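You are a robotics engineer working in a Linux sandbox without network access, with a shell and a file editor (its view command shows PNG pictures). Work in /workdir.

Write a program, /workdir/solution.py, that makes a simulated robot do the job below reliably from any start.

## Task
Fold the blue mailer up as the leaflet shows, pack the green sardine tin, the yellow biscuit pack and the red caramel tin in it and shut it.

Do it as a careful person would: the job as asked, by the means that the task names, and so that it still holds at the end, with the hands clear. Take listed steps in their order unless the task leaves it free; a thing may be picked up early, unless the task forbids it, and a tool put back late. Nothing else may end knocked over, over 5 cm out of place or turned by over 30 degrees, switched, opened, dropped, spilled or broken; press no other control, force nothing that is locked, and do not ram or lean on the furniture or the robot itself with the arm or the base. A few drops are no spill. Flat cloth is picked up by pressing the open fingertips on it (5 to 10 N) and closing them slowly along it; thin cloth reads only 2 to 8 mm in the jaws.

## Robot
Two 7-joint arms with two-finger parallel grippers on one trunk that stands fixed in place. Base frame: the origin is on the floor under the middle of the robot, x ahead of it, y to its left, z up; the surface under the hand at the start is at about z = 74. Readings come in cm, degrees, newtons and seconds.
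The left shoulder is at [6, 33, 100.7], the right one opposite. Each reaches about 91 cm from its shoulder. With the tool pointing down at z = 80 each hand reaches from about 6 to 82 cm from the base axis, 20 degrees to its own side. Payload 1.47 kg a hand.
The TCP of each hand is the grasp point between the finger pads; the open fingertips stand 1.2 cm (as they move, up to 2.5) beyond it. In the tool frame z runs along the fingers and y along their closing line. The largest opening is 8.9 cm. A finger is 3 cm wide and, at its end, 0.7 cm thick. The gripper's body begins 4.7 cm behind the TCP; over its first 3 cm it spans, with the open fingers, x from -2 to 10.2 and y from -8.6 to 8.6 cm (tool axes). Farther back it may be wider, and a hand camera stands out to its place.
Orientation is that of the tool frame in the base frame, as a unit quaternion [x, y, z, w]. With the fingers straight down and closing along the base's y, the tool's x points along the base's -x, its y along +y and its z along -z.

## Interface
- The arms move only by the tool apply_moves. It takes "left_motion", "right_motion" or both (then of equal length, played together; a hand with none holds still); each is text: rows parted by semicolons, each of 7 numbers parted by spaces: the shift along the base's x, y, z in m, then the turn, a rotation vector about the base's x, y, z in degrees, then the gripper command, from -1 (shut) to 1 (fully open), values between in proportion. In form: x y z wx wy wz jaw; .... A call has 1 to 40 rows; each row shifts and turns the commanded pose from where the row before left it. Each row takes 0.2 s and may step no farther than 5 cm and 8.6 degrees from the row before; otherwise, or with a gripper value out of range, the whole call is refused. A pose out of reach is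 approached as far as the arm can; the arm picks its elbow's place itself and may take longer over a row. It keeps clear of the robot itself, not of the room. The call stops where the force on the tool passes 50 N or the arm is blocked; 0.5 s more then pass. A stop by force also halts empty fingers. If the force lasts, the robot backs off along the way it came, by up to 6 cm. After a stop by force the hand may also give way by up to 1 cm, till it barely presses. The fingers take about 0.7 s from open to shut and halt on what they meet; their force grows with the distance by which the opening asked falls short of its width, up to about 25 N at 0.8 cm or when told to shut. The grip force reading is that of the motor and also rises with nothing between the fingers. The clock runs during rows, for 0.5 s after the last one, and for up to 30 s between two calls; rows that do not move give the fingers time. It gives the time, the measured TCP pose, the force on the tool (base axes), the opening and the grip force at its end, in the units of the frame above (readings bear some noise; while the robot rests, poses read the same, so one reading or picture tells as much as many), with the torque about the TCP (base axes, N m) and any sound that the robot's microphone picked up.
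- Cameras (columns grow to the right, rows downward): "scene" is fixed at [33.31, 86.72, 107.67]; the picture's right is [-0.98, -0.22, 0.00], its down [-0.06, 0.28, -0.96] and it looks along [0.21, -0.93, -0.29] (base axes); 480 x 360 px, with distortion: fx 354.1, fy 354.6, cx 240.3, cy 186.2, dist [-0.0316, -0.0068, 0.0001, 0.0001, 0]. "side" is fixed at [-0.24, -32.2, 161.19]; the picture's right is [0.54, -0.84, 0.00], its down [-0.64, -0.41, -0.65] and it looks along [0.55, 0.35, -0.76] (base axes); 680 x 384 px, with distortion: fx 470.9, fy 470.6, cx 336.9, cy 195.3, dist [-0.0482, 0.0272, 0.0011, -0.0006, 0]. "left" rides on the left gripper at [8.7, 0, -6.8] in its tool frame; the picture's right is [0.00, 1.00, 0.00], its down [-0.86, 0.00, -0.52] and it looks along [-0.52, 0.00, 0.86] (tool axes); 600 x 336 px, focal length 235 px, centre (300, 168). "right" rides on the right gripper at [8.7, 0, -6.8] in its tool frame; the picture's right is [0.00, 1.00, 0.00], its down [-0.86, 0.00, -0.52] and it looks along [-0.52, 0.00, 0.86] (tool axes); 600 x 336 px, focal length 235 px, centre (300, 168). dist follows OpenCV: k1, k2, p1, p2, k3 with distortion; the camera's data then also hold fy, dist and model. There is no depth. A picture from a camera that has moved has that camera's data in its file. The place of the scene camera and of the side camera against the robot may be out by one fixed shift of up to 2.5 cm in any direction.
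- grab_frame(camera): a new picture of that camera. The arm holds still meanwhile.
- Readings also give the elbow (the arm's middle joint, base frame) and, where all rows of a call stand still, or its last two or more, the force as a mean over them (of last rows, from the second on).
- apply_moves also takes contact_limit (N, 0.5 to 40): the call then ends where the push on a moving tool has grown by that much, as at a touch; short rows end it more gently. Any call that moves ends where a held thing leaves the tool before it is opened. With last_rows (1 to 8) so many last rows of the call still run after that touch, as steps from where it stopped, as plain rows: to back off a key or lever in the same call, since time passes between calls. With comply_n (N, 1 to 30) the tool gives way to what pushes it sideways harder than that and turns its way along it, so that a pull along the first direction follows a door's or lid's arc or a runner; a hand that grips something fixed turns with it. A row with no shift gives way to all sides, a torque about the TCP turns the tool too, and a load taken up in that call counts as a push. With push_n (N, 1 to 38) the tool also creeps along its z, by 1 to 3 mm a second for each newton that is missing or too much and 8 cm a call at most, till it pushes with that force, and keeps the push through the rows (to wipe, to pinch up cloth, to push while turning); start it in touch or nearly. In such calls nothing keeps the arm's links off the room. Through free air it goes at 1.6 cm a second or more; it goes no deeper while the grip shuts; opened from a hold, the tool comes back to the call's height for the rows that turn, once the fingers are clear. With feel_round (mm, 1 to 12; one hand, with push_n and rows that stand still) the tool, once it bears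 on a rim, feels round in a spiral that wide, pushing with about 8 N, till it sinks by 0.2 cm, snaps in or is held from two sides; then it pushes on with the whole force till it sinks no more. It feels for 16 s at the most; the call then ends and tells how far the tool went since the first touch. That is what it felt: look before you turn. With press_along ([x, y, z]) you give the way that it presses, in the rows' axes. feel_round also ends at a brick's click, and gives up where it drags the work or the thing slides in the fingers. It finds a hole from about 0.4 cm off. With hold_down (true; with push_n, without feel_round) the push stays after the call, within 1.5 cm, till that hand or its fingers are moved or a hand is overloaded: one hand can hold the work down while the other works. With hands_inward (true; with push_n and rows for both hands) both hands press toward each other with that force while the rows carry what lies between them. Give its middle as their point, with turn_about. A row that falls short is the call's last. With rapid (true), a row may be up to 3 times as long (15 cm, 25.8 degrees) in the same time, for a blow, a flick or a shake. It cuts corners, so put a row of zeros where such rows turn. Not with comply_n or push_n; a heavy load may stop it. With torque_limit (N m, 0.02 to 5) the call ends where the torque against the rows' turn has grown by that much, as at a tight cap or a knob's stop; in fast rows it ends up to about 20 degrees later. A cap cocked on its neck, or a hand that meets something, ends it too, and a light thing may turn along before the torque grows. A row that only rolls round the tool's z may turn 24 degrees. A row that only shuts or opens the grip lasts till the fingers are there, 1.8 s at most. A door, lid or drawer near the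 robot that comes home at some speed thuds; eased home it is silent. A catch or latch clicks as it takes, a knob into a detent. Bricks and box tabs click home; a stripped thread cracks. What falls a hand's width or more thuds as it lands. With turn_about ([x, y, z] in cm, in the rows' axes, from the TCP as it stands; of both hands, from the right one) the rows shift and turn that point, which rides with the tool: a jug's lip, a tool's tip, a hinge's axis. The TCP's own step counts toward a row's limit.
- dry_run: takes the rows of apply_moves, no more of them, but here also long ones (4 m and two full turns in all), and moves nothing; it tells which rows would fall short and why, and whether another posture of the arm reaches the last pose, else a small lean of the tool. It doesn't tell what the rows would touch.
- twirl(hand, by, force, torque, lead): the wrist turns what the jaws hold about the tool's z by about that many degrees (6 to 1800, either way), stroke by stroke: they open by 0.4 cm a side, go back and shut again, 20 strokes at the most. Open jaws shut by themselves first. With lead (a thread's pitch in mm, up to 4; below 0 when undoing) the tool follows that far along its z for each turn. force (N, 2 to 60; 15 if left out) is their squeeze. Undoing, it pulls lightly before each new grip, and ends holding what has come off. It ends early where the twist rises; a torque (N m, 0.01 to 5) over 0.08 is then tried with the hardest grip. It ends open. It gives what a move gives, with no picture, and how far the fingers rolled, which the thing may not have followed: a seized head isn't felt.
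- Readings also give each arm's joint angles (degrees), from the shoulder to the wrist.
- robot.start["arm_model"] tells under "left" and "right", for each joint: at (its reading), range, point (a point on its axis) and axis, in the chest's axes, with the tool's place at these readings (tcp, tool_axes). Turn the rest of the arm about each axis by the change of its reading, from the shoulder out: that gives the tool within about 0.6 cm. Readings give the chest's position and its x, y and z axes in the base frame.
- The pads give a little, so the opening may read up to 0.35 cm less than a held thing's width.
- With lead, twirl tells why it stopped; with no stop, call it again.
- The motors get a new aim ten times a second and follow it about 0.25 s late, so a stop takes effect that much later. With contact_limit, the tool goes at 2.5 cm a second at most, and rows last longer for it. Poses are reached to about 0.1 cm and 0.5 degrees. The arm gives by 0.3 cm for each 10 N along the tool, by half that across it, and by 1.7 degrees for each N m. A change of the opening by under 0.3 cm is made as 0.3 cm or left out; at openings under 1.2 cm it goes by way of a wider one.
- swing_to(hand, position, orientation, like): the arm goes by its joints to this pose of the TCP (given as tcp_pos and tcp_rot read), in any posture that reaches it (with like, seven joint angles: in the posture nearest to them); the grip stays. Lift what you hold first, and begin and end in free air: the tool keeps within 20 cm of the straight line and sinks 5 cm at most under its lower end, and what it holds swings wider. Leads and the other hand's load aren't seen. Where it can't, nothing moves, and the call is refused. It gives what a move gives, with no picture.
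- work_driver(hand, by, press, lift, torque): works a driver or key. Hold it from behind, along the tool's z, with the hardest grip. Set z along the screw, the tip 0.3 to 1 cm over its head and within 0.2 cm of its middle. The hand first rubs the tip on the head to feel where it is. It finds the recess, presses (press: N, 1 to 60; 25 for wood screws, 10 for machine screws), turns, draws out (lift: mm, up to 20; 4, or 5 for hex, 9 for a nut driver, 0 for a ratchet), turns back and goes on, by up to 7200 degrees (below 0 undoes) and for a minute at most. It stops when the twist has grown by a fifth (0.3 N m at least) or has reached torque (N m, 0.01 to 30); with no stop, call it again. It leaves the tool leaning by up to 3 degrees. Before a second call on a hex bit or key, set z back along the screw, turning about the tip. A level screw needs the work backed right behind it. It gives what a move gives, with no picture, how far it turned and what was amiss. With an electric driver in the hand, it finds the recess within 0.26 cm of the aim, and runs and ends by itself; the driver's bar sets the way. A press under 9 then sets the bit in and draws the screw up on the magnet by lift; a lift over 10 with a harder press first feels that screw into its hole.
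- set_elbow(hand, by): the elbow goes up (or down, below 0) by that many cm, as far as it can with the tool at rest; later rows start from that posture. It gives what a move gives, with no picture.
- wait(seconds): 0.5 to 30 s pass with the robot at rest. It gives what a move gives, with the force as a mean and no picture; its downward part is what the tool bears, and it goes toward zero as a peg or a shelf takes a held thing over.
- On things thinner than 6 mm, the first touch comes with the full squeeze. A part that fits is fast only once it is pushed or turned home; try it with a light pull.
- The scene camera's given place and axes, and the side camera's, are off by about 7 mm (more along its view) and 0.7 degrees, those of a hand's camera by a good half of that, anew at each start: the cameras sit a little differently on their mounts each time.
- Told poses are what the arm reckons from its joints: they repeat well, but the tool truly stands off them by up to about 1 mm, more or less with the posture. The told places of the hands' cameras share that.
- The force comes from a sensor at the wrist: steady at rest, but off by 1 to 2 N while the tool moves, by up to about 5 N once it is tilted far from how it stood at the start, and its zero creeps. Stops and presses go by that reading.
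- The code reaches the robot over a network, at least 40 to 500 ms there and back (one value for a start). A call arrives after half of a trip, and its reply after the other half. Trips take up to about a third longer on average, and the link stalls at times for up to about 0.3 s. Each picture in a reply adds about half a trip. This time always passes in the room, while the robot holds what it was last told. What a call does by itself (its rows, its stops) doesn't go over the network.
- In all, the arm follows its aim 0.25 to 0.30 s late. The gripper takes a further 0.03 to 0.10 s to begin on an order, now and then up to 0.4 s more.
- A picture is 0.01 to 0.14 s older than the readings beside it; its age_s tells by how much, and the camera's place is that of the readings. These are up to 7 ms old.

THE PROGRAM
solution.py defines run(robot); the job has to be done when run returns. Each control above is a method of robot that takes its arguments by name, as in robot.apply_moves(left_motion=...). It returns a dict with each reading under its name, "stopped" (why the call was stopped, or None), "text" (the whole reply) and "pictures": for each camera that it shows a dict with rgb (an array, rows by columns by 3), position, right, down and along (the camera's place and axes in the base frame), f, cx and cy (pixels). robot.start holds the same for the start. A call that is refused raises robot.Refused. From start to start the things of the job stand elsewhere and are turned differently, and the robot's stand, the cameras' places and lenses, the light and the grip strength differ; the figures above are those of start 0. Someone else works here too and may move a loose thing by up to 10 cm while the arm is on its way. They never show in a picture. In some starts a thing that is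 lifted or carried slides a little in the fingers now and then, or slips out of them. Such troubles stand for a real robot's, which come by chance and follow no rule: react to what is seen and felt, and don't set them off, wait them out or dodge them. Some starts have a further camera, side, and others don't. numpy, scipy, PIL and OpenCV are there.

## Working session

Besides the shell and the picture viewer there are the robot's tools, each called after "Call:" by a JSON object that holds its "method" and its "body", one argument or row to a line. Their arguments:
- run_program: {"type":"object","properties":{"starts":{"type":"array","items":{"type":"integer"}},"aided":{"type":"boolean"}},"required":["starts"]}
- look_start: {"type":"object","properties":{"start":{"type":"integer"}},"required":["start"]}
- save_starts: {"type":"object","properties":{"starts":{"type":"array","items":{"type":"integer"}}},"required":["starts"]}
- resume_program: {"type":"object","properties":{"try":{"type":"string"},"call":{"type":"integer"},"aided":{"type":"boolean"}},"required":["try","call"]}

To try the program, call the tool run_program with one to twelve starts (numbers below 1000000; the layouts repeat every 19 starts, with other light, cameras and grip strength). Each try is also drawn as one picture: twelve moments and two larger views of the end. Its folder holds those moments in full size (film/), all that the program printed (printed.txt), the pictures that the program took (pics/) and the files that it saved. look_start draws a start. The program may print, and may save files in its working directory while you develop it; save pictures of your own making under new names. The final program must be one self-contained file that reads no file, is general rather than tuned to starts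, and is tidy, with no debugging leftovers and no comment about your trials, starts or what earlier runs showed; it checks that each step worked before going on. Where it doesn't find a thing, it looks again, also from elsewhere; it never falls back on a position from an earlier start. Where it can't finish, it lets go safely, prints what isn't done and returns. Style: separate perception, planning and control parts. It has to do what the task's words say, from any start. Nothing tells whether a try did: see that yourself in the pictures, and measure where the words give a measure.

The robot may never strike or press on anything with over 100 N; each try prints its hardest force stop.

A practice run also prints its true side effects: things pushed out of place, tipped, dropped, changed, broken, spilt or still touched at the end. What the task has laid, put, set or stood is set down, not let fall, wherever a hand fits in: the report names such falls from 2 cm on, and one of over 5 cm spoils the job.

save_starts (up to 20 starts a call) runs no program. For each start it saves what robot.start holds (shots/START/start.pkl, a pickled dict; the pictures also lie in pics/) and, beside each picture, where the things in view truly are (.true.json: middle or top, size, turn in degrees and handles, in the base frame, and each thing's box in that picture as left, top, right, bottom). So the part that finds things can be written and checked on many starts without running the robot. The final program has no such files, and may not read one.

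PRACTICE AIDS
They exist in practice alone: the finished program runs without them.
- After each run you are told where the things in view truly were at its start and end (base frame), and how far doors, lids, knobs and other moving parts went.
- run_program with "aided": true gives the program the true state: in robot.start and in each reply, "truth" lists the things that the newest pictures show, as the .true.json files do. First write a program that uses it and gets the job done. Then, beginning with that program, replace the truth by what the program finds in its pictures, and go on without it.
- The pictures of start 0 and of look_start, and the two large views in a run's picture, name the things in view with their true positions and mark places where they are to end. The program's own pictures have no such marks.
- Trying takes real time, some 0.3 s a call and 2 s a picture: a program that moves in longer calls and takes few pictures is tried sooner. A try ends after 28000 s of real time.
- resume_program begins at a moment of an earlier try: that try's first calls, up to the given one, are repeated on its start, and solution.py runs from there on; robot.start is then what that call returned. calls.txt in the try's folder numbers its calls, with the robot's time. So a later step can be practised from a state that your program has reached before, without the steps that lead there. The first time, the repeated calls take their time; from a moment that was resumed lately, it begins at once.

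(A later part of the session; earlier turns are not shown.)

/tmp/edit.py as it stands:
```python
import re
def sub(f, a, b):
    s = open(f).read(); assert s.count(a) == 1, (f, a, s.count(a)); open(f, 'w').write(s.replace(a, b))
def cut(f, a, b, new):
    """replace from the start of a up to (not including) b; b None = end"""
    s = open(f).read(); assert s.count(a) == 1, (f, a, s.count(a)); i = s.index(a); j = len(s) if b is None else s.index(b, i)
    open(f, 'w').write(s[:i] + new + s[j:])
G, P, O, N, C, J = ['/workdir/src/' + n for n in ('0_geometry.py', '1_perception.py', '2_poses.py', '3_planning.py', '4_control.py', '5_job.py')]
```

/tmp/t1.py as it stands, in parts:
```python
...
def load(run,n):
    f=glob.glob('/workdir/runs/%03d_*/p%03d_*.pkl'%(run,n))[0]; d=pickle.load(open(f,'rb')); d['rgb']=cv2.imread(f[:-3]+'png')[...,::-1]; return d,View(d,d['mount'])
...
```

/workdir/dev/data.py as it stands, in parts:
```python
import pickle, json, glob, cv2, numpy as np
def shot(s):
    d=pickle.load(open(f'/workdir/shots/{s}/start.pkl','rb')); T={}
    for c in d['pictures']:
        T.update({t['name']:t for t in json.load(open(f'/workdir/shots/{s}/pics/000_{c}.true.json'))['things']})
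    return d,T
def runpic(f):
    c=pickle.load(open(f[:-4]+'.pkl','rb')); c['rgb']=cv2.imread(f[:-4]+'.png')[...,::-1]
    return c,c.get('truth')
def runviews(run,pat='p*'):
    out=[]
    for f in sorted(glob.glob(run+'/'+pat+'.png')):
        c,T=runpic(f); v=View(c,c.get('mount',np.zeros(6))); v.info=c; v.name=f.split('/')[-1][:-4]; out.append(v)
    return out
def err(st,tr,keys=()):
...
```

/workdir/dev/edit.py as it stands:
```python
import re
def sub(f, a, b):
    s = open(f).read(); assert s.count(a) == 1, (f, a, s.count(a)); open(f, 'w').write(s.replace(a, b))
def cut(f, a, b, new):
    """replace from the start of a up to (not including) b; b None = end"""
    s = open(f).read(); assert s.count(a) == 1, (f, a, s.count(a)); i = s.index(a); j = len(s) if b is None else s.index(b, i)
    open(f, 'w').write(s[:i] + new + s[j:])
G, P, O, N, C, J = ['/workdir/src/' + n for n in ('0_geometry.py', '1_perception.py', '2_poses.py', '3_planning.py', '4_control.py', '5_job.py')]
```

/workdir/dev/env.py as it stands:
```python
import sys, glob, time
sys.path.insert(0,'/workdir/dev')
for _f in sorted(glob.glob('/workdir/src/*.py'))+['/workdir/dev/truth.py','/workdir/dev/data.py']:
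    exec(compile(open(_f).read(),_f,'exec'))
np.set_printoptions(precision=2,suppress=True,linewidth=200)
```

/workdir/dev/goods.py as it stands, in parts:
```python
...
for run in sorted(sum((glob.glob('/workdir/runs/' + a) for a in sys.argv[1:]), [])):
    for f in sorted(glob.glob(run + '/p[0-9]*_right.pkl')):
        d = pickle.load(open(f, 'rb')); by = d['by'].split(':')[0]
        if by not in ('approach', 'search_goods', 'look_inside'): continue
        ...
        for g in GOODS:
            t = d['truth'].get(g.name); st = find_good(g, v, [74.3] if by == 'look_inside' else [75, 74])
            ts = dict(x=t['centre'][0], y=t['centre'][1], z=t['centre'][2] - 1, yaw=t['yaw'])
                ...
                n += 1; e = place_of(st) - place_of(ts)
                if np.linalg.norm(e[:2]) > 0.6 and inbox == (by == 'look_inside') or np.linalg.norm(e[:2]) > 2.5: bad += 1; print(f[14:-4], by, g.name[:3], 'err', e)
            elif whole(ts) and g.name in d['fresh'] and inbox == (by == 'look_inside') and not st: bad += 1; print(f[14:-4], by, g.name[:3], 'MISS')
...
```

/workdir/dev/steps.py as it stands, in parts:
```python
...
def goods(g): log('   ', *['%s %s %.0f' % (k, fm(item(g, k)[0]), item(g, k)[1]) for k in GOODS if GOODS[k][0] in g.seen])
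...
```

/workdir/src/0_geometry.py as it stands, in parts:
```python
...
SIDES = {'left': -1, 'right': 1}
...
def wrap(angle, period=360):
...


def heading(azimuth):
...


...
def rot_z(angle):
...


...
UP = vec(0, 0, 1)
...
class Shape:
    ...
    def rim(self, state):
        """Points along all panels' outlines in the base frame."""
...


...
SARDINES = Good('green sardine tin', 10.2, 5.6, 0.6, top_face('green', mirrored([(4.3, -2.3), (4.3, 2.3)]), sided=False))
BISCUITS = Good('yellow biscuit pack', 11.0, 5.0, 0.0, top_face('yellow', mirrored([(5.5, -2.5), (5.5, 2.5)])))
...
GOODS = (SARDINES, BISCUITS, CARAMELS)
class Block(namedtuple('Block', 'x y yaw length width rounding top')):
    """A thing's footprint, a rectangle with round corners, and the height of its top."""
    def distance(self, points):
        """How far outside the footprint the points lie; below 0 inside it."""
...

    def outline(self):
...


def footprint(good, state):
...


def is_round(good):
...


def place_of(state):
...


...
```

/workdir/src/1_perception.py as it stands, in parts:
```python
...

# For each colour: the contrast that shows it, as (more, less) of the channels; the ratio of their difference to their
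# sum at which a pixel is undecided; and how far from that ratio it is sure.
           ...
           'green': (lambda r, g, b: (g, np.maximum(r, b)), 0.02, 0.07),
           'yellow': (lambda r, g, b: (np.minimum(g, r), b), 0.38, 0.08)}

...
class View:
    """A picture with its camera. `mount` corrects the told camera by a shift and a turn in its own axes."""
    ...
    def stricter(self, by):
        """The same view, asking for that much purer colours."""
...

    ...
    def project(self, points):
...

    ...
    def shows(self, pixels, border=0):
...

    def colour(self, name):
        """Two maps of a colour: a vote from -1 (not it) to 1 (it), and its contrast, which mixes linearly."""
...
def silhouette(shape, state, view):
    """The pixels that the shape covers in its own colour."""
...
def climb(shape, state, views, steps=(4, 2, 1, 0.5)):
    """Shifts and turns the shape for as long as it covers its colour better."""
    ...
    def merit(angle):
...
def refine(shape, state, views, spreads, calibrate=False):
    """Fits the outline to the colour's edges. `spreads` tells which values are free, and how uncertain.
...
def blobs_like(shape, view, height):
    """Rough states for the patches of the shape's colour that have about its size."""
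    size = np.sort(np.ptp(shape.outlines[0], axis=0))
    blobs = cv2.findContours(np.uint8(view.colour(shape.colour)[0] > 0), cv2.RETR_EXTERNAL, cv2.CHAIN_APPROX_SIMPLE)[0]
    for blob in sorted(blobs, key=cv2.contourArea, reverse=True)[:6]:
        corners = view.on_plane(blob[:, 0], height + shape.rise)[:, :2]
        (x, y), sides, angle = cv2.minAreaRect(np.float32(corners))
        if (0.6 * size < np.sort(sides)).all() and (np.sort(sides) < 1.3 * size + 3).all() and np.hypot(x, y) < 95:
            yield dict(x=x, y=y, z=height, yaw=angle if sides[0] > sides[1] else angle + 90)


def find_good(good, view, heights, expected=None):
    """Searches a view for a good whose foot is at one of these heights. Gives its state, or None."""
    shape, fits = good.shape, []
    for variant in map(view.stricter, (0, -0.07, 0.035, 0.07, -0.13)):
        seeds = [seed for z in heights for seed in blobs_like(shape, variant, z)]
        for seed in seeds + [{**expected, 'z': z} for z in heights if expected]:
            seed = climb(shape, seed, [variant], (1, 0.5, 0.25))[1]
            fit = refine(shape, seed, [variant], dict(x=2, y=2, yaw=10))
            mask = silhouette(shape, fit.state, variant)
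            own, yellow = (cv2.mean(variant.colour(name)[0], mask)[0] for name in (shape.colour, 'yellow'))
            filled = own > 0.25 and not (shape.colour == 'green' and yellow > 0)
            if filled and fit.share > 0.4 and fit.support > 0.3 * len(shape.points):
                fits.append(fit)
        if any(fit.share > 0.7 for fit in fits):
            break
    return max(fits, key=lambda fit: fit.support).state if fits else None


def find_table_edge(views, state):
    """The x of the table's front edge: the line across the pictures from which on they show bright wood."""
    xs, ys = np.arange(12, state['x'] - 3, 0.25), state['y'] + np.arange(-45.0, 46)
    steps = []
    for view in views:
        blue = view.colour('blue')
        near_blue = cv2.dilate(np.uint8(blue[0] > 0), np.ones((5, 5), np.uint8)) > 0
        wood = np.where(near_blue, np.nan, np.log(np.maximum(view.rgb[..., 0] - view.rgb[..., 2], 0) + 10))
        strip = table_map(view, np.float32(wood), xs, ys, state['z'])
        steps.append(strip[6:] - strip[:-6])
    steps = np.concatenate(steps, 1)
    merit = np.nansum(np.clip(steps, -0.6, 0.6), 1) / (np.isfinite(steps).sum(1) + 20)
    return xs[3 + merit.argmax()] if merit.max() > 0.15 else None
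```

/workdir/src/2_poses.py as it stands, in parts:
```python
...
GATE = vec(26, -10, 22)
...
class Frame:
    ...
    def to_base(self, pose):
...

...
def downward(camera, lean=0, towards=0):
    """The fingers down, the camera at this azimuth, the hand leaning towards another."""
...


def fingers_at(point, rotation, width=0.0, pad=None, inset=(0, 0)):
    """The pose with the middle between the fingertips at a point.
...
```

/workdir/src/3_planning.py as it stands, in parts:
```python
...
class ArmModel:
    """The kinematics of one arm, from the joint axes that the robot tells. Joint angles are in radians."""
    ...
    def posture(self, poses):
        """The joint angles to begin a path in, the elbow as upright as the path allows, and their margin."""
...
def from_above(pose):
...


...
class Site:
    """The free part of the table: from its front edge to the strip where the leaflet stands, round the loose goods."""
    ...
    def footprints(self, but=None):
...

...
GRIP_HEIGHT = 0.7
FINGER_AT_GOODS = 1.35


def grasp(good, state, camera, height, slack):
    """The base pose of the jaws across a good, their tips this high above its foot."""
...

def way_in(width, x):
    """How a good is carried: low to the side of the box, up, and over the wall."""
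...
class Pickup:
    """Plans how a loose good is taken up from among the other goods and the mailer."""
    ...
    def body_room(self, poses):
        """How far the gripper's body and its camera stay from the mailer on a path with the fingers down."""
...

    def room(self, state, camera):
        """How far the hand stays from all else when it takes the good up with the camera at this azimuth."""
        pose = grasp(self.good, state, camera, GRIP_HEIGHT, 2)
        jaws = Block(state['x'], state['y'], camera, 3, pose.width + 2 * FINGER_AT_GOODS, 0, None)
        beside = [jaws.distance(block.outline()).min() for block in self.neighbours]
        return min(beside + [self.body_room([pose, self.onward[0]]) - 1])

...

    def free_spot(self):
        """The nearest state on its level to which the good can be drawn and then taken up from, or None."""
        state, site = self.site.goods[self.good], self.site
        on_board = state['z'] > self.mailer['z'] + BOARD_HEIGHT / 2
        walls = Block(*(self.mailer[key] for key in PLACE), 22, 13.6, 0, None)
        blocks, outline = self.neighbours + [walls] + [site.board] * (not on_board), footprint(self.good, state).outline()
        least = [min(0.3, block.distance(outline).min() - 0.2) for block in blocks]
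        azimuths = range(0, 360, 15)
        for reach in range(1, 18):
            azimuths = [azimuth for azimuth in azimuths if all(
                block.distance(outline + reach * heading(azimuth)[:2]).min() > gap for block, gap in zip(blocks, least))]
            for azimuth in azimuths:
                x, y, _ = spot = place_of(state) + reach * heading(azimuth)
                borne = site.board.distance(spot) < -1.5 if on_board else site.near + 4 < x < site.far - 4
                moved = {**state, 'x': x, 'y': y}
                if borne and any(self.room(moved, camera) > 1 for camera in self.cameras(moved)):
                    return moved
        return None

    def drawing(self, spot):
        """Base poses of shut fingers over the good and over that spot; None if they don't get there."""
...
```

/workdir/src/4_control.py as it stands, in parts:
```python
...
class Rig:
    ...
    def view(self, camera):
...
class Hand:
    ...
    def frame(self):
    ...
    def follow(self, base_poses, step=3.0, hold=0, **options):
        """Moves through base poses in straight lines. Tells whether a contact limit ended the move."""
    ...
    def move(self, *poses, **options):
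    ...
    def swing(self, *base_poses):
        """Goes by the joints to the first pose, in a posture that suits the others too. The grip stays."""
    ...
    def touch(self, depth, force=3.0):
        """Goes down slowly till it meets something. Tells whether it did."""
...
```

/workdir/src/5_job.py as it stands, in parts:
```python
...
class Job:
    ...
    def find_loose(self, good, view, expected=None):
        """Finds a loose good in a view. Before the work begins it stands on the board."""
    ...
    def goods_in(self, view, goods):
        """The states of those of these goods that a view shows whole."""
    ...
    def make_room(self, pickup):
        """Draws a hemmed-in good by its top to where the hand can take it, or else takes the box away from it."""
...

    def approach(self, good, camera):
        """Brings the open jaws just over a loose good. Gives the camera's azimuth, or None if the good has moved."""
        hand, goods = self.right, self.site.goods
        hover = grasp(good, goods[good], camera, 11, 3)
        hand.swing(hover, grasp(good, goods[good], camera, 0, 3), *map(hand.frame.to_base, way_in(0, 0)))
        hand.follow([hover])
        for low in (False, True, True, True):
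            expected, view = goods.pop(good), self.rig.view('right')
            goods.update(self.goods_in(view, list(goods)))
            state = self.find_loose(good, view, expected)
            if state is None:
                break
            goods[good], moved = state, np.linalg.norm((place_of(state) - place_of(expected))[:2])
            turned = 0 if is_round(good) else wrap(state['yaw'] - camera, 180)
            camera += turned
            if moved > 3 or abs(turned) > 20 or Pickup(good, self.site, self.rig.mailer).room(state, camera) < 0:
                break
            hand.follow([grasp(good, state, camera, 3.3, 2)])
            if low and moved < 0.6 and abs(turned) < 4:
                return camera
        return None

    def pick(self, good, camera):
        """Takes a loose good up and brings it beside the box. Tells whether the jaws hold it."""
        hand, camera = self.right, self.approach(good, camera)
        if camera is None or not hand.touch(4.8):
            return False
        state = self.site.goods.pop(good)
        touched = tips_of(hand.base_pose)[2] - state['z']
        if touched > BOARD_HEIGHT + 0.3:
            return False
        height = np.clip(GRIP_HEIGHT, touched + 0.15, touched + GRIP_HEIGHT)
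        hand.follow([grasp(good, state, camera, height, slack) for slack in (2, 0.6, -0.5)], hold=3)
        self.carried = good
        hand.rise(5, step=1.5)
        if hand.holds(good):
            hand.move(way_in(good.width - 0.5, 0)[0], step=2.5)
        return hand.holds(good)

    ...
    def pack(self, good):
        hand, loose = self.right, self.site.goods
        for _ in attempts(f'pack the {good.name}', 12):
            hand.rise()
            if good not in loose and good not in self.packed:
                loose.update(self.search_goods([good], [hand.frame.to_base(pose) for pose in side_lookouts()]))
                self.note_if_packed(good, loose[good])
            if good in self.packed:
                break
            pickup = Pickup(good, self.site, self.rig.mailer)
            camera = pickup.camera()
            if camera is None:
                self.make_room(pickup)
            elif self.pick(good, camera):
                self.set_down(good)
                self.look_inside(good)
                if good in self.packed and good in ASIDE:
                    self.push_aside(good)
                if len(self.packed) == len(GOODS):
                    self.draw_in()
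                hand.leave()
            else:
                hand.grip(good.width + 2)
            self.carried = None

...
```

```bash
cd /workdir; cat > dev/colstats.py <<'E'
exec(open('/workdir/dev/env.py').read())
import os
rows=[]
for run in sorted(sum((glob.glob('/workdir/runs/'+a) for a in ('068_*','069_*','072_*')),[])):
    out=[]
    for f in sorted(glob.glob(run+'/p[0-9]*_right.pkl')):
        d=pickle.load(open(f,'rb')); by=d['by'].split(':')[0]
        if by not in ('approach','search_goods'): continue
        v=View(runpic(f)[0],d['mount']); t=d['truth'].get(BISCUITS.name)
        if BISCUITS.name not in d['fresh']: continue
        ts=dict(x=t['centre'][0],y=t['centre'][1],z=t['centre'][2]-1,yaw=t['yaw'])
        if ts['z']<74.8 or not v.shows(v.project(BISCUITS.shape.rim(ts))).all(): continue
        m=cv2.erode(silhouette(BISCUITS.shape,ts,v),np.ones((5,5),np.uint8))>0
        R=rot_z(ts['yaw'])
        board=np.array([place_of(ts)+R@(x,y,0) for x in (-6.8,6.8) for y in np.arange(-4,4.1,1)]+[place_of(ts)+R@(x,y,0) for y in (-4.5,4.5) for x in np.arange(-4,4.1,1)])
        table=np.array([place_of(ts)+R@(x,y,-1) for x in (-11,11) for y in np.arange(-10,10.1,1)])
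        def px(P):
            p=v.project(P); p=p[v.shows(p)]; return v.rgb[p[:,1].astype(int),p[:,0].astype(int)]
        sets=[v.rgb[m],px(board),px(table)]
        if min(map(len,sets))<3: continue
        old=lambda c:(np.minimum(c[:,0],c[:,1])-c[:,2])/(np.minimum(c[:,0],c[:,1])+c[:,2]+12)
        new=lambda c:(2*np.minimum(c[:,0],c[:,1])-c[:,0]-c[:,2])/(2*np.minimum(c[:,0],c[:,1])+c[:,0]+c[:,2]+12)
        out.append([np.percentile(fn(s),q) for fn in (old,new) for s,q in zip(sets,(50,70,70))])
    if out:
        o=np.array(out); print(run[14:],len(o),'old pack %.2f-%.2f board %.2f table %.2f | new pack %.3f-%.3f board %.3f table %.3f'%(o[:,0].min(),o[:,0].max(),o[:,1].max(),o[:,2].max(),o[:,3].min(),o[:,3].max(),o[:,4].max(),o[:,5].max()))
E
python3 dev/colstats.py
```

```text
068_start1 5 old pack 0.49-0.53 board 0.49 table 0.26 | new pack 0.117-0.140 board 0.127 table 0.033
068_start10 5 old pack 0.50-0.58 board 0.42 table 0.25 | new pack 0.006-0.078 board -0.013 table 0.013
068_start11 4 old pack 0.52-0.57 board 0.20 table 0.24 | new pack 0.068-0.114 board -0.008 table 0.012
068_start12 7 old pack 0.46-0.53 board 0.36 table 0.20 | new pack 0.041-0.092 board 0.048 table 0.010
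068_start13 5 old pack 0.50-0.54 board 0.49 table 0.24 | new pack 0.110-0.137 board 0.120 table 0.030
068_start14 4 old pack 0.52-0.54 board 0.18 table 0.24 | new pack 0.121-0.134 board 0.019 table 0.033
068_start15 6 old pack 0.48-0.52 board 0.48 table 0.25 | new pack 0.136-0.144 board 0.128 table 0.034
068_start16 1 old pack 0.47-0.47 board 0.16 table 0.19 | new pack 0.126-0.126 board 0.015 table 0.034
068_start17 4 old pack 0.44-0.55 board 0.23 table 0.26 | new pack 0.093-0.120 board 0.008 table 0.026
068_start18 4 old pack 0.50-0.55 board 0.21 table 0.23 | new pack 0.093-0.138 board 0.006 table 0.026
068_start4 4 old pack 0.50-0.55 board 0.23 table 0.28 | new pack 0.116-0.135 board 0.015 table 0.036
068_start9 5 old pack 0.49-0.53 board 0.47 table 0.22 | new pack 0.119-0.160 board 0.140 table 0.025
069_start16 95 old pack 0.47-0.52 board 0.47 table 0.22 | new pack 0.121-0.134 board 0.112 table 0.035
069_start19 4 old pack 0.43-0.53 board 0.17 table 0.21 | new pack 0.102-0.128 board 0.004 table 0.024
069_start20 1 old pack 0.48-0.48 board 0.18 table 0.19 | new pack 0.125-0.125 board 0.007 table 0.027
069_start21 5 old pack 0.53-0.54 board 0.50 table 0.21 | new pack 0.109-0.137 board 0.117 table 0.027
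069_start22 5 old pack 0.56-0.56 board 0.56 table 0.27 | new pack 0.096-0.105 board 0.075 table 0.015
069_start23 6 old pack 0.49-0.53 board 0.42 table 0.27 | new pack 0.084-0.130 board 0.019 table 0.016
069_start24 54 old pack 0.45-0.54 board 0.43 table 0.23 | new pack 0.136-0.191 board 0.147 table 0.028
069_start25 2 old pack 0.53-0.54 board 0.19 table 0.20 | new pack 0.076-0.140 board 0.021 table 0.038
069_start26 6 old pack 0.50-0.55 board 0.57 table 0.23 | new pack 0.102-0.133 board 0.121 table 0.035
069_start27 5 old pack 0.53-0.55 board 0.49 table 0.27 | new pack 0.119-0.141 board 0.066 table 0.004
069_start29 5 old pack 0.47-0.54 board 0.39 table 0.20 | new pack 0.070-0.143 board 0.023 table 0.031
069_start37 5 old pack 0.49-0.56 board 0.40 table 0.26 | new pack 0.062-0.114 board 0.028 table 0.031
072_start16 5 old pack 0.47-0.52 board 0.52 table 0.21 | new pack 0.109-0.132 board 0.121 table 0.035
072_start20 81 old pack 0.17-0.51 board 0.45 table 0.21 | new pack 0.033-0.132 board 0.111 table 0.027
072_start24 5 old pack 0.46-0.52 board 0.44 table 0.24 | new pack 0.171-0.188 board 0.168 table 0.026
072_start25 5 old pack 0.53-0.54 board 0.43 table 0.22 | new pack 0.060-0.140 board 0.040 table 0.038
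072_start28 5 old pack 0.49-0.53 board 0.47 table 0.25 | new pack 0.113-0.137 board 0.121 table 0.033
072_start30 9 old pack 0.26-0.44 board 0.31 table 0.24 | new pack 0.112-0.146 board 0.128 table 0.037
072_start31 5 old pack 0.53-0.55 board 0.52 table 0.21 | new pack 0.102-0.119 board 0.094 table 0.019
072_start32 5 old pack 0.52-0.55 board 0.51 table 0.26 | new pack 0.102-0.120 board 0.108 table 0.024
072_start33 5 old pack 0.51-0.55 board 0.46 table 0.24 | new pack 0.107-0.120 board 0.090 table 0.021
072_start34 6 old pack 0.49-0.53 board 0.48 table 0.23 | new pack 0.136-0.147 board 0.131 table 0.042
```

```bash
cd /workdir; cat > /tmp/a.py <<'E'
exec(open('/workdir/dev/env.py').read())
rows=[]
for f,g in (('072_start30/p019_right',BISCUITS),('072_start30/p023_right',BISCUITS),('072_start20/p342_right',BISCUITS),('072_start20/p264_right',SARDINES)):
    f='/workdir/runs/'+f+'.pkl'; d=pickle.load(open(f,'rb')); v=View(runpic(f)[0],d['mount']); t=d['truth'][g.name]
    ts=dict(x=t['centre'][0],y=t['centre'][1],z=t['centre'][2]-1,yaw=t['yaw'])
    c=v.project(place_of(ts)+2*UP).astype(int); row=[]
    crop=lambda im:cv2.getRectSubPix(im,(160,160),(float(c[0]),float(c[1])))
    row.append(crop(np.uint8(v.rgb[...,::-1])))
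    for s in (0,-0.07,0.035,0.07,-0.13):
        w=v.stricter(s); row.append(cv2.cvtColor(crop(np.uint8(127*(w.colour(g.shape.colour)[0]+1))),cv2.COLOR_GRAY2BGR))
        fit=refine(g.shape,ts,[w],dict(x=2,y=2,yaw=10)); mask=silhouette(g.shape,fit.state,w)
        print(f[-22:],s,'blobs',len(list(blobs_like(g.shape,w,75))),'share %.2f sup %d/%d'%(fit.share,fit.support,len(g.shape.points)),'own %.2f yel %.2f'%tuple(cv2.mean(w.colour(n)[0],mask)[0] for n in (g.shape.colour,'yellow')))
    rows.append(np.hstack(row))
cv2.imwrite('/tmp/m.png',np.vstack(rows))
E
python3 /tmp/a.py
```

```text
start30/p019_right.pkl 0 blobs 1 share 0.24 sup 11/46 own -0.52 yel -0.52
start30/p019_right.pkl -0.07 blobs 1 share 0.26 sup 12/46 own -0.07 yel -0.07
start30/p019_right.pkl 0.035 blobs 1 share 0.04 sup 2/46 own -0.70 yel -0.70
start30/p019_right.pkl 0.07 blobs 1 share 0.00 sup 0/46 own -0.89 yel -0.89
start30/p019_right.pkl -0.13 blobs 2 share 0.24 sup 11/46 own 0.49 yel 0.49
start30/p023_right.pkl 0 blobs 0 share 0.09 sup 4/46 own -0.49 yel -0.49
start30/p023_right.pkl -0.07 blobs 2 share 0.39 sup 18/46 own 0.30 yel 0.30
start30/p023_right.pkl 0.035 blobs 0 share 0.09 sup 4/46 own -0.71 yel -0.71
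start30/p023_right.pkl 0.07 blobs 0 share 0.04 sup 2/46 own -0.83 yel -0.83
start30/p023_right.pkl -0.13 blobs 3 share 0.20 sup 9/46 own 0.76 yel 0.76
start20/p342_right.pkl 0 blobs 0 share 0.15 sup 7/46 own -0.43 yel -0.43
start20/p342_right.pkl -0.07 blobs 0 share 0.30 sup 14/46 own -0.18 yel -0.18
start20/p342_right.pkl 0.035 blobs 0 share 0.20 sup 9/46 own -0.56 yel -0.56
start20/p342_right.pkl 0.07 blobs 0 share 0.17 sup 8/46 own -0.69 yel -0.69
start20/p342_right.pkl -0.13 blobs 1 share 0.26 sup 12/46 own -0.05 yel -0.05
start20/p264_right.pkl 0 blobs 1 share 0.29 sup 11/38 own 0.77 yel -1.00
start20/p264_right.pkl -0.07 blobs 5 share 0.26 sup 10/38 own 0.93 yel -1.00
start20/p264_right.pkl 0.035 blobs 1 share 0.39 sup 15/38 own 0.55 yel -1.00
start20/p264_right.pkl 0.07 blobs 1 share 0.29 sup 11/38 own 0.24 yel -1.00
start20/p264_right.pkl -0.13 blobs 0 share 0.16 sup 6/38 own 1.00 yel -1.00
```

View /tmp/m.png

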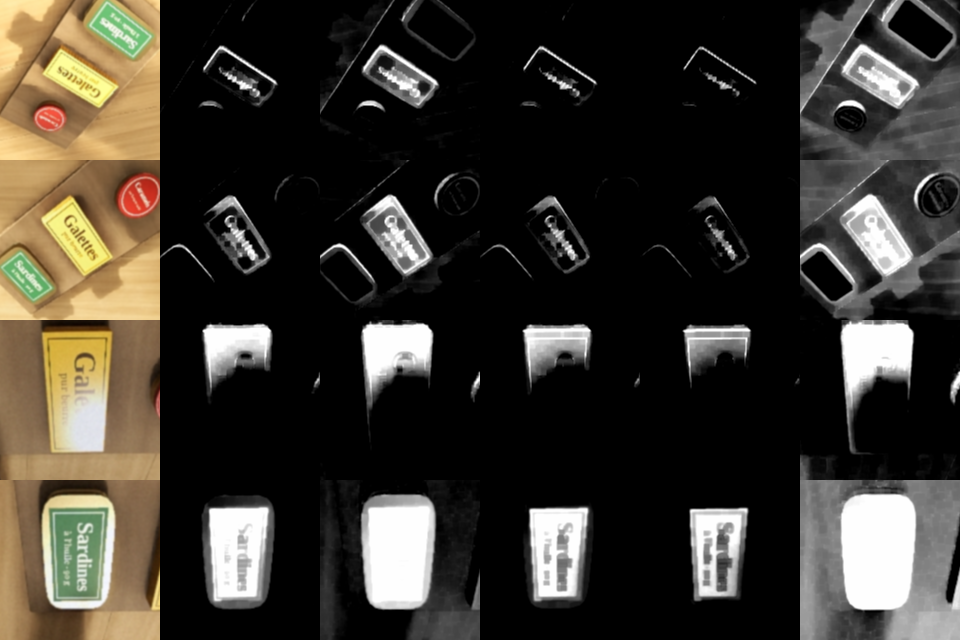

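```bash
cd /workdir; python3 - <<'E'
s=open('dev/colstats.py').read()
a=s.index("        new=lambda"); b=s.index("        out.append")
s=s[:a]+"""        def new(c):
            m=np.minimum(c[:,0],c[:,1]); m=np.maximum(m,3*m-2*205); return (m-c[:,2])/(m+c[:,2]+12)
"""+s[b:]
s=s.replace("(50,70,70)","(40,30,90)")
open('dev/colstats.py','w').write(s)
E
python3 dev/colstats.py | awk '{print $1,$5,$7,$9,"|",$13,$15,$17}' | sort -k2 | head -8;  python3 dev/colstats.py | awk '{print $1,$5,$7,$9,"|",$13,$15,$17}' | sort -k8 | tail -6
```

```text
072_start20 0.11-0.50 0.18 0.24 | 0.124-0.498 0.176 0.243
072_start30 0.25-0.41 0.20 0.27 | 0.381-0.485 0.204 0.267
069_start19 0.39-0.52 0.16 0.30 | 0.404-0.519 0.159 0.297
068_start12 0.43-0.51 0.16 0.22 | 0.430-0.514 0.163 0.220
068_start17 0.43-0.55 0.19 0.27 | 0.428-0.547 0.187 0.269
069_start29 0.44-0.53 0.16 0.26 | 0.446-0.540 0.165 0.256
069_start23 0.45-0.50 0.19 0.30 | 0.453-0.500 0.189 0.303
072_start24 0.45-0.51 0.20 0.30 | 0.546-0.575 0.196 0.304
068_start4 0.49-0.54 0.17 0.29 | 0.493-0.542 0.174 0.290
068_start10 0.48-0.55 0.21 0.29 | 0.482-0.554 0.215 0.291
069_start19 0.39-0.52 0.16 0.30 | 0.404-0.519 0.159 0.297
069_start23 0.45-0.50 0.19 0.30 | 0.453-0.500 0.189 0.303
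072_start24 0.45-0.51 0.20 0.30 | 0.546-0.575 0.196 0.304
069_start24 0.45-0.54 0.20 0.35 | 0.489-0.602 0.201 0.351
```

```bash
cd /workdir; cp -r src /tmp/src_072; python3 - <<'E'
exec(open('/workdir/dev/edit.py').read())
sub(P,"""# For each colour: the contrast""","""def unclipped(channel):
    \"\"\"Stretches the highlights of a channel, which the camera compresses.\"\"\"
    return np.maximum(channel, 3 * channel - 410)


# For each colour: the contrast""")
sub(P,"(np.minimum(g, r), b), 0.38","(unclipped(np.minimum(g, r)), b), 0.38")
cut(P,"def find_good(","def find_table_edge(",'''def is_good(shape, fit, view):
    """Whether the fitted shape is filled with its colour, and is set off by its edges or as a whole."""
    mask = silhouette(shape, fit.state, view)
    ring = cv2.dilate(mask, np.ones((3 + int(np.sqrt(cv2.countNonZero(mask)) / 3),) * 2, np.uint8)) - mask
    inside, around = (cv2.mean(view.colour(shape.colour)[0], part)[0] for part in (mask, ring))
    if inside < 0.25 or shape.colour == 'green' and cv2.mean(view.colour('yellow')[0], mask)[0] > -0.5:
        return False
    edges = fit.support / len(shape.points)
    return fit.share > 0.4 and edges > 0.3 or inside - around > 1.1 and edges > 0.2


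def find_good(good, view, heights, expected=None):
    """Searches a view for a good whose foot is at one of these heights. Gives its state, or None."""
    shape, fits = good.shape, []
    for variant in map(view.stricter, (0, -0.07, 0.035, 0.07, -0.13)):
        seeds = [seed for z in heights for seed in blobs_like(shape, variant, z)]
        for seed in seeds + [{**expected, 'z': z} for z in heights if expected]:
            seed = climb(shape, seed, [variant], (1, 0.5, 0.25))[1]
            fit = refine(shape, seed, [variant], dict(x=2, y=2, yaw=10))
            if is_good(shape, fit, variant):
                fits.append(fit)
        if any(fit.share > 0.7 for fit in fits):
            break
    return max(fits, key=lambda fit: fit.support).state if fits else None


''')
sub(P,"cv2.RETR_EXTERNAL, cv2.CHAIN_APPROX_SIMPLE)[0]\n    for blob in sorted(blobs, key=cv2.contourArea, reverse=True)[:6]:","cv2.RETR_LIST, cv2.CHAIN_APPROX_SIMPLE)[0]\n    for blob in sorted(blobs, key=cv2.contourArea, reverse=True)[:8]:")
s=open('dev/goods.py').read()
s=s.replace("t = d['truth'].get(g.name); st = find_good(g, v, [74.3] if by == 'look_inside' else [75, 74])","t = d['truth'].get(g.name); st = find_good(g, v, [74.3] if by == 'look_inside' else [75] if t['centre'][2] > 75.5 else [74])")
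s=s.replace("for f in sorted(glob.glob(run + '/p[0-9]*_right.pkl')):","for f in sorted(glob.glob(run + '/p[0-9]*_right.pkl')):\n        if int(f[-13:-10]) > 365: continue").replace("> 0.6 and inbox","> 0.9 and inbox")
open('dev/goods.py','w').write(s)
E
(python3 dev/goods.py '068_*' '069_start[13]*' > /tmp/g1.txt) & (python3 dev/goods.py '069_start2*' '072_*' > /tmp/g2.txt); wait; cat /tmp/g1.txt /tmp/g2.txt
```

```text
069_start16/p302_right search_goods yel MISS
069_start16/p313_right search_goods yel MISS
069_start16/p324_right search_goods yel MISS
069_start16/p335_right search_goods yel MISS
069_start16/p357_right search_goods yel MISS
392 5
069_start24/p303_right approach red MISS
069_start26/p019_right search_goods red MISS
072_start20/p264_right approach red err [ 0.9  -0.12  0.  ]
072_start20/p312_right approach yel MISS
072_start20/p342_right approach yel MISS
072_start20/p349_right approach yel MISS
072_start20/p356_right approach yel MISS
072_start20/p363_right approach yel MISS
509 8
```

```bash
cd /workdir; python3 - <<'E'
exec(open('/workdir/dev/edit.py').read())
cut(N,"    def room(self, state, camera):","    def free_spot(",'''    def room(self, state, camera, detour=()):
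        """How far the hand stays from all else when it takes the good up with the camera at this azimuth."""
        pose = grasp(self.good, state, camera, GRIP_HEIGHT, 2)
        jaws = Block(state['x'], state['y'], camera, 3, pose.width + 2 * FINGER_AT_GOODS, 0, None)
        beside = [jaws.distance(block.outline()).min() for block in self.neighbours]
        return min(beside + [self.body_room([pose, *detour, self.onward[0]]) - 1])

    def cameras(self, state):
        return range(0, 360, 20) if is_round(self.good) else (state['yaw'], state['yaw'] + 180)

    def ease(self, poses):
        return min(15, self.site.models['right'].posture(poses)[1])

    def takes(self, camera):
        """The ways to take the good with the camera at this azimuth, each with its merit.

        Where the wrist cannot make the short turn to the box, it turns the long way round at the gate.
        """
        state, turn = self.site.goods[self.good], wrap(self.mailer['yaw'] + 270 - camera)
        gate = place_of(self.mailer) + rot_z(self.mailer['yaw']) @ (*GATE[:2], 5)
        long_way = [fingers_at(gate, downward(camera + part * (turn - np.copysign(360, turn))), self.good.width - 0.5)
                    for part in (0.1, 0.4, 0.7, 1)]
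        for detour in ([], long_way):
            room = self.room(state, camera, detour)
            if room > 0.2:
                ease = self.ease(from_above(grasp(self.good, state, camera, GRIP_HEIGHT, 2)) + detour + self.onward)
                yield Take(camera, detour, 4 * min(2.5, room) + ease - (6 if detour else abs(turn) / 60))
                if ease > 8:
                    break

    def best_take(self):
        """The take that leaves the hand most room and the arm most at ease; None if the good is hemmed in."""
        takes = chain.from_iterable(map(self.takes, self.cameras(self.site.goods[self.good])))
        return max(takes, key=lambda take: take.merit, default=None)

''')
sub(N,"FINGER_AT_GOODS = 1.35\n","FINGER_AT_GOODS = 1.35\n\nTake = namedtuple('Take', 'camera detour merit')\n")
cut(J,"    def approach(","        state = self.site.goods.pop(good)\n        touched",'''    def approach(self, good, take, seen):
        """Brings the open jaws just over a loose good. Gives the camera's azimuth, or None if the good has moved.

        Glare may hide it from some heights, so it is enough if it has just been `seen` once.
        """
        hand, goods, camera = self.right, self.site.goods, take.camera
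        hover = grasp(good, goods[good], camera, 11, 3)
        hand.swing(hover, grasp(good, goods[good], camera, 0, 3), *take.detour, *map(hand.frame.to_base, way_in(0, 0)))
        hand.follow([hover])
        for low in (False, True, True, True):
            expected, view = goods.pop(good), self.rig.view('right')
            goods.update(self.goods_in(view, list(goods)))
            found = self.find_loose(good, view, expected)
            seen = seen or found is not None
            if low and not seen:
                break
            state = goods[good] = found or expected
            moved = np.linalg.norm((place_of(state) - place_of(expected))[:2])
            turned = 0 if is_round(good) else wrap(state['yaw'] - camera, 180)
            camera += turned
            if moved > 3 or abs(turned) > 20 or Pickup(good, self.site, self.rig.mailer).room(state, camera, take.detour) < 0:
                break
            hand.follow([grasp(good, state, camera, 3.3, 2)])
            if low and moved < 0.6 and abs(turned) < 4:
                return camera
        return None

    def pick(self, good, take, seen):
        """Takes a loose good up and brings it beside the box. Tells whether the jaws hold it."""
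        hand, camera = self.right, self.approach(good, take, seen)
        if camera is None or not hand.touch(4.8):
            return False
''')
sub(J,"            hand.move(way_in(good.width - 0.5, 0)[0], step=2.5)\n","            hand.follow(take.detour + [hand.frame.to_base(way_in(good.width - 0.5, 0)[0])], step=2.5)\n")
sub(J,"""            if good not in loose and good not in self.packed:
""","""            lost = good not in loose and good not in self.packed
            if lost:
""")
sub(J,"""            camera = pickup.camera()
            if camera is None:
                self.make_room(pickup)
            elif self.pick(good, camera):""","""            take = pickup.best_take()
            if take is None:
                self.make_room(pickup)
            elif self.pick(good, take, seen=lost):""")
E
cat > dev/takes.py <<'E'
exec(open('/workdir/dev/env.py').read())
import random
random.seed(int(sys.argv[1])); stats={}
for run in sorted(glob.glob('/workdir/runs/06[89]_*')+glob.glob('/workdir/runs/072_*'))[int(sys.argv[1])::2]:
    try: ck=pickle.load(open(run+'/ck_pack_sardine_tin.pkl','rb'))
    except Exception: continue
    S=Site.__new__(Site); S.models={s:ArmModel(ck['start'],s) for s in SIDES}; S.near,S.far=ck['site'][:2]; S.board=Block(*ck['site'][2])
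    goods={g:ck['site'][3][g.name] for g in GOODS}; m=ck['mailer']; out=[]
    for k,g in enumerate(GOODS):
        for trial in range(4):
            S.goods={h:dict(goods[h]) for h in GOODS[k:]}
            if trial:
                for _ in range(50):
                    d=random.uniform(3,10)*heading(random.uniform(0,360)); st={**goods[g],'x':goods[g]['x']+d[0],'y':goods[g]['y']+d[1],'yaw':goods[g]['yaw']+random.uniform(-20,20)}
                    o=footprint(g,st).outline()
                    if S.board.distance(place_of(st))<-1.5 and all(b.distance(o).min()>0.5 for b in S.footprints(but=g)): S.goods[g]=st; break
            t0=time.process_time(); p=Pickup(g,S,m); t=p.best_take()
            if t is None:
                spot=p.free_spot(); path=spot and p.drawing(spot); out.append('DRAW' if path else 'STUCK')
            else:
                e=p.ease(from_above(grasp(g,S.goods[g],t.camera,GRIP_HEIGHT,2))+t.detour+p.onward); out.append(('L' if t.detour else '')+'%.0f'%e)
        out.append('(%.1fs)|'%(time.process_time()-t0))
    print(run[14:],' '.join(out))
E
python3 dev/takes.py 0 > /tmp/t0.txt & python3 dev/takes.py 1 > /tmp/t1.txt; wait; cat /tmp/t0.txt /tmp/t1.txt
```

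```text
068_start1 L15 L15 L15 L15 (0.1s)| L15 L15 L15 L15 (0.2s)| 15 15 15 15 (1.2s)|
068_start11 15 15 15 15 (0.3s)| 15 15 15 15 (0.2s)| 15 15 15 15 (2.0s)|
068_start13 15 15 15 15 (0.2s)| 15 15 15 15 (0.1s)| 15 15 15 15 (1.7s)|
068_start15 15 15 15 15 (0.1s)| 15 15 15 15 (0.1s)| 15 15 15 15 (1.1s)|
068_start17 15 15 15 15 (0.2s)| 15 15 15 15 (0.1s)| 15 15 15 15 (1.4s)|
068_start4 15 15 13 DRAW (0.5s)| 15 15 DRAW 15 (0.2s)| 15 15 15 15 (1.9s)|
069_start16 15 15 15 15 (0.2s)| 15 15 DRAW 15 (0.2s)| 15 15 15 15 (2.2s)|
069_start22 15 15 15 15 (0.2s)| 15 15 15 15 (0.2s)| 15 15 15 15 (1.7s)|
069_start24 15 15 15 DRAW (0.5s)| 15 15 15 15 (0.2s)| 15 15 15 15 (1.6s)|
069_start26 15 15 DRAW 15 (0.2s)| 15 15 15 15 (0.2s)| 15 15 15 15 (2.1s)|
069_start29 15 DRAW 15 15 (0.1s)| 15 DRAW 15 14 (0.2s)| 15 15 15 15 (1.7s)|
072_start16 15 15 15 DRAW (0.5s)| 15 15 15 DRAW (0.6s)| 15 15 15 15 (2.2s)|
072_start24 15 DRAW DRAW 15 (0.3s)| 15 15 15 15 (0.2s)| 15 15 15 15 (1.6s)|
072_start28 15 15 15 DRAW (0.5s)| 15 15 15 15 (0.2s)| 15 15 15 15 (2.1s)|
072_start31 8 15 15 15 (0.2s)| 15 15 15 DRAW (0.5s)| 15 15 15 15 (1.8s)|
072_start33 15 DRAW 13 15 (0.2s)| 15 15 15 15 (0.2s)| 15 15 15 15 (1.4s)|
068_start10 15 DRAW 15 DRAW (0.6s)| 15 13 14 14 (0.4s)| 15 15 14 15 (1.6s)|
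068_start12 8 15 15 15 (0.2s)| 15 15 15 15 (0.1s)| 15 15 15 15 (1.3s)|
068_start14 15 15 15 15 (0.1s)| 15 DRAW 15 15 (0.2s)| 15 15 15 15 (1.6s)|
068_start18 L4 15 L12 15 (0.2s)| 15 15 -10 L15 (0.2s)| 15 15 15 15 (1.8s)|
068_start9 15 15 15 15 (0.2s)| 15 15 15 15 (0.2s)| 15 15 15 15 (2.0s)|
069_start19 15 DRAW 15 DRAW (0.6s)| 15 15 15 15 (0.3s)| 15 15 15 15 (1.9s)|
069_start21 10 3 4 10 (0.5s)| 15 15 15 10 (0.5s)| 15 15 15 15 (1.7s)|
069_start23 15 9 15 11 (0.6s)| 15 15 15 15 (0.2s)| 15 15 15 15 (2.4s)|
069_start25 6 15 DRAW 11 (0.2s)| 15 DRAW 8 DRAW (0.4s)| 15 15 15 15 (1.7s)|
069_start27 15 15 DRAW DRAW (0.4s)| 15 15 15 DRAW (0.6s)| 15 15 15 15 (1.8s)|
069_start37 L4 L10 15 L14 (0.4s)| 15 3 L12 15 (0.3s)| 15 15 15 15 (1.7s)|
072_start20 L15 L15 L15 DRAW (0.5s)| L15 L15 15 L15 (0.1s)| 15 15 15 15 (1.5s)|
072_start25 6 -1 9 15 (0.2s)| 15 15 15 5 (0.3s)| 15 15 15 15 (1.6s)|
072_start30 15 15 15 15 (0.2s)| 15 15 DRAW 15 (0.1s)| 15 15 15 15 (1.9s)|
072_start32 15 15 15 15 (0.2s)| 15 15 15 15 (0.2s)| 15 15 15 15 (2.6s)|
072_start34 15 15 DRAW DRAW (0.5s)| 15 15 15 15 (0.1s)| 15 15 15 15 (1.5s)|
```

```bash
cd /workdir; ./B fold_lid_flaps 072_start20 pack_sardine_tin
```

```text
runs/072_start20
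==== pack_sardine_tin at #260 t=668 real=1526
==== pack_sardine_tin_again at #304 t=762 real=1628
```

Call:
{"method": "resume_program", "body": {
  "try": "072_start20",
  "call": 260,
  "aided": true
}}

```text
start 20: the program ran to its end; ended at 862 s after 110 calls; force stops 0; side effects: none; picture: runs/073_start20/film.png
truly, at the start (base frame, cm): blue mailer middle [34.1, 29.2, 74.1], turned -95.0 degrees; green sardine tin middle [55.8, -9.6, 76.0], turned 99.0 degrees; blue mailer inside top [34.5, 29.1, 74.3], turned -95.0 degrees; yellow biscuit pack middle [46.4, -11.1, 76.0], turned 99.0 degrees; red caramel tin middle [37.2, -12.5, 76.0], turned 99.0 degrees; blue mailer back wall middle [44.5, 28.3, 74.1], turned to 0.0 degrees (shut 90.0, open 0.0); blue mailer lid middle [54.7, 27.4, 74.1], turned to 0.0 degrees (shut 90.0, open 0.0); blue mailer left back ear middle [45.5, 41.8, 74.1], turned to 0.0 degrees (shut 90.0, open 0.0); blue mailer right back ear middle [43.2, 14.8, 74.1], turned to 0.0 degrees (shut 90.0, open 0.0); blue mailer left lid wing middle [55.8, 39.9, 74.2], turned to 0.0 degrees (shut 90.0, open 0.0); blue mailer right lid wing middle [53.7, 14.9, 74.1], turned to 0.0 degrees (shut 90.0, open 0.0); blue mailer left outer wall middle [35.4, 43.7, 74.1], turned to 0.0 degrees (shut 90.0, open 0.0); blue mailer right outer wall middle [32.9, 14.6, 74.1], turned to -0.0 degrees (shut 90.0, open 0.0); blue mailer tuck flap middle [64.5, 26.6, 74.2], turned to -0.0 degrees (shut 90.0, open 0.0); blue mailer front wall middle [23.8, 30.0, 74.1], turned to -0.0 degrees (shut 90.0, open 0.0); blue mailer left wall top middle [35.7, 47.8, 74.1], turned to 0.0 degrees (shut 90.0, open 0.0)
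truly, at the end (base frame, cm): blue mailer middle [45.1, 19.0, 74.1], turned -95.0 degrees; green sardine tin middle [44.9, 14.0, 75.3], turned -12.0 degrees; blue mailer inside top [45.5, 19.0, 74.3], turned -95.0 degrees; yellow biscuit pack middle [45.5, 25.1, 75.3], turned 175.0 degrees; red caramel tin middle [45.1, 19.6, 75.3], turned 92.0 degrees; blue mailer right lid wing middle [50.8, 5.9, 88.2], turned to -0.1 degrees (shut 90.0, open 0.0); blue mailer right wall top middle [44.1, 8.6, 81.7], turned to 87.3 degrees (shut 90.0, open 0.0); blue mailer right front ear middle [40.5, 8.9, 77.7], turned to 89.6 degrees (shut 90.0, open 0.0); blue mailer right outer wall middle [44.1, 8.2, 77.9], turned to 89.6 degrees (shut 90.0, open 0.0); goods board middle [45.9, -11.1, 74.5], turned 99.0 degrees; blue mailer right inner wall middle [44.1, 8.9, 78.0], turned to 92.2 degrees (shut 90.0, open 0.0); blue mailer right back ear middle [47.8, 8.2, 77.8], turned to 89.6 degrees (shut 90.0, open 0.0); blue mailer tuck flap middle [52.2, 18.4, 98.0], turned to -0.1 degrees (shut 90.0, open 0.0); blue mailer lid middle [51.9, 18.4, 88.1], turned to -0.7 degrees (shut 90.0, open 0.0); blue mailer front wall middle [38.5, 19.6, 77.9], turned to 90.7 degrees (shut 90.0, open 0.0); blue mailer left lid wing middle [53.1, 30.9, 88.2], turned to -0.7 degrees (shut 90.0, open 0.0)
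truly, parts that move: blue mailer back wall turns from 90 (shut) to 0 (open) degrees: 0 at the start, 0 to 89.4 on the way, 89.4 at the end; blue mailer lid turns from 90 (shut) to 0 (open) degrees: 0 at the start, -9 to 14 on the way, -0.7 at the end; blue mailer left back ear turns from 90 (shut) to 0 (open) degrees: 0 at the start, -5.3 to 148.8 on the way, 89.6 at the end; blue mailer right back ear turns from 90 (shut) to 0 (open) degrees: 0 at the start, -5.3 to 148.8 on the way, 89.6 at the end; blue mailer left lid wing turns from 90 (shut) to 0 (open) degrees: 0 at the start, -0.9 to 9.1 on the way, -0.7 at the end; blue mailer right lid wing turns from 90 (shut) to 0 (open) degrees: 0 at the start, -0.1 to 0 on the way, -0.1 at the end; blue mailer left outer wall turns from 90 (shut) to 0 (open) degrees: 0 at the start, 0 to 90.4 on the way, 89.7 at the end; blue mailer right outer wall turns from 90 (shut) to 0 (open) degrees: -0 at the start, -0 to 90.4 on the way, 89.6 at the end
```

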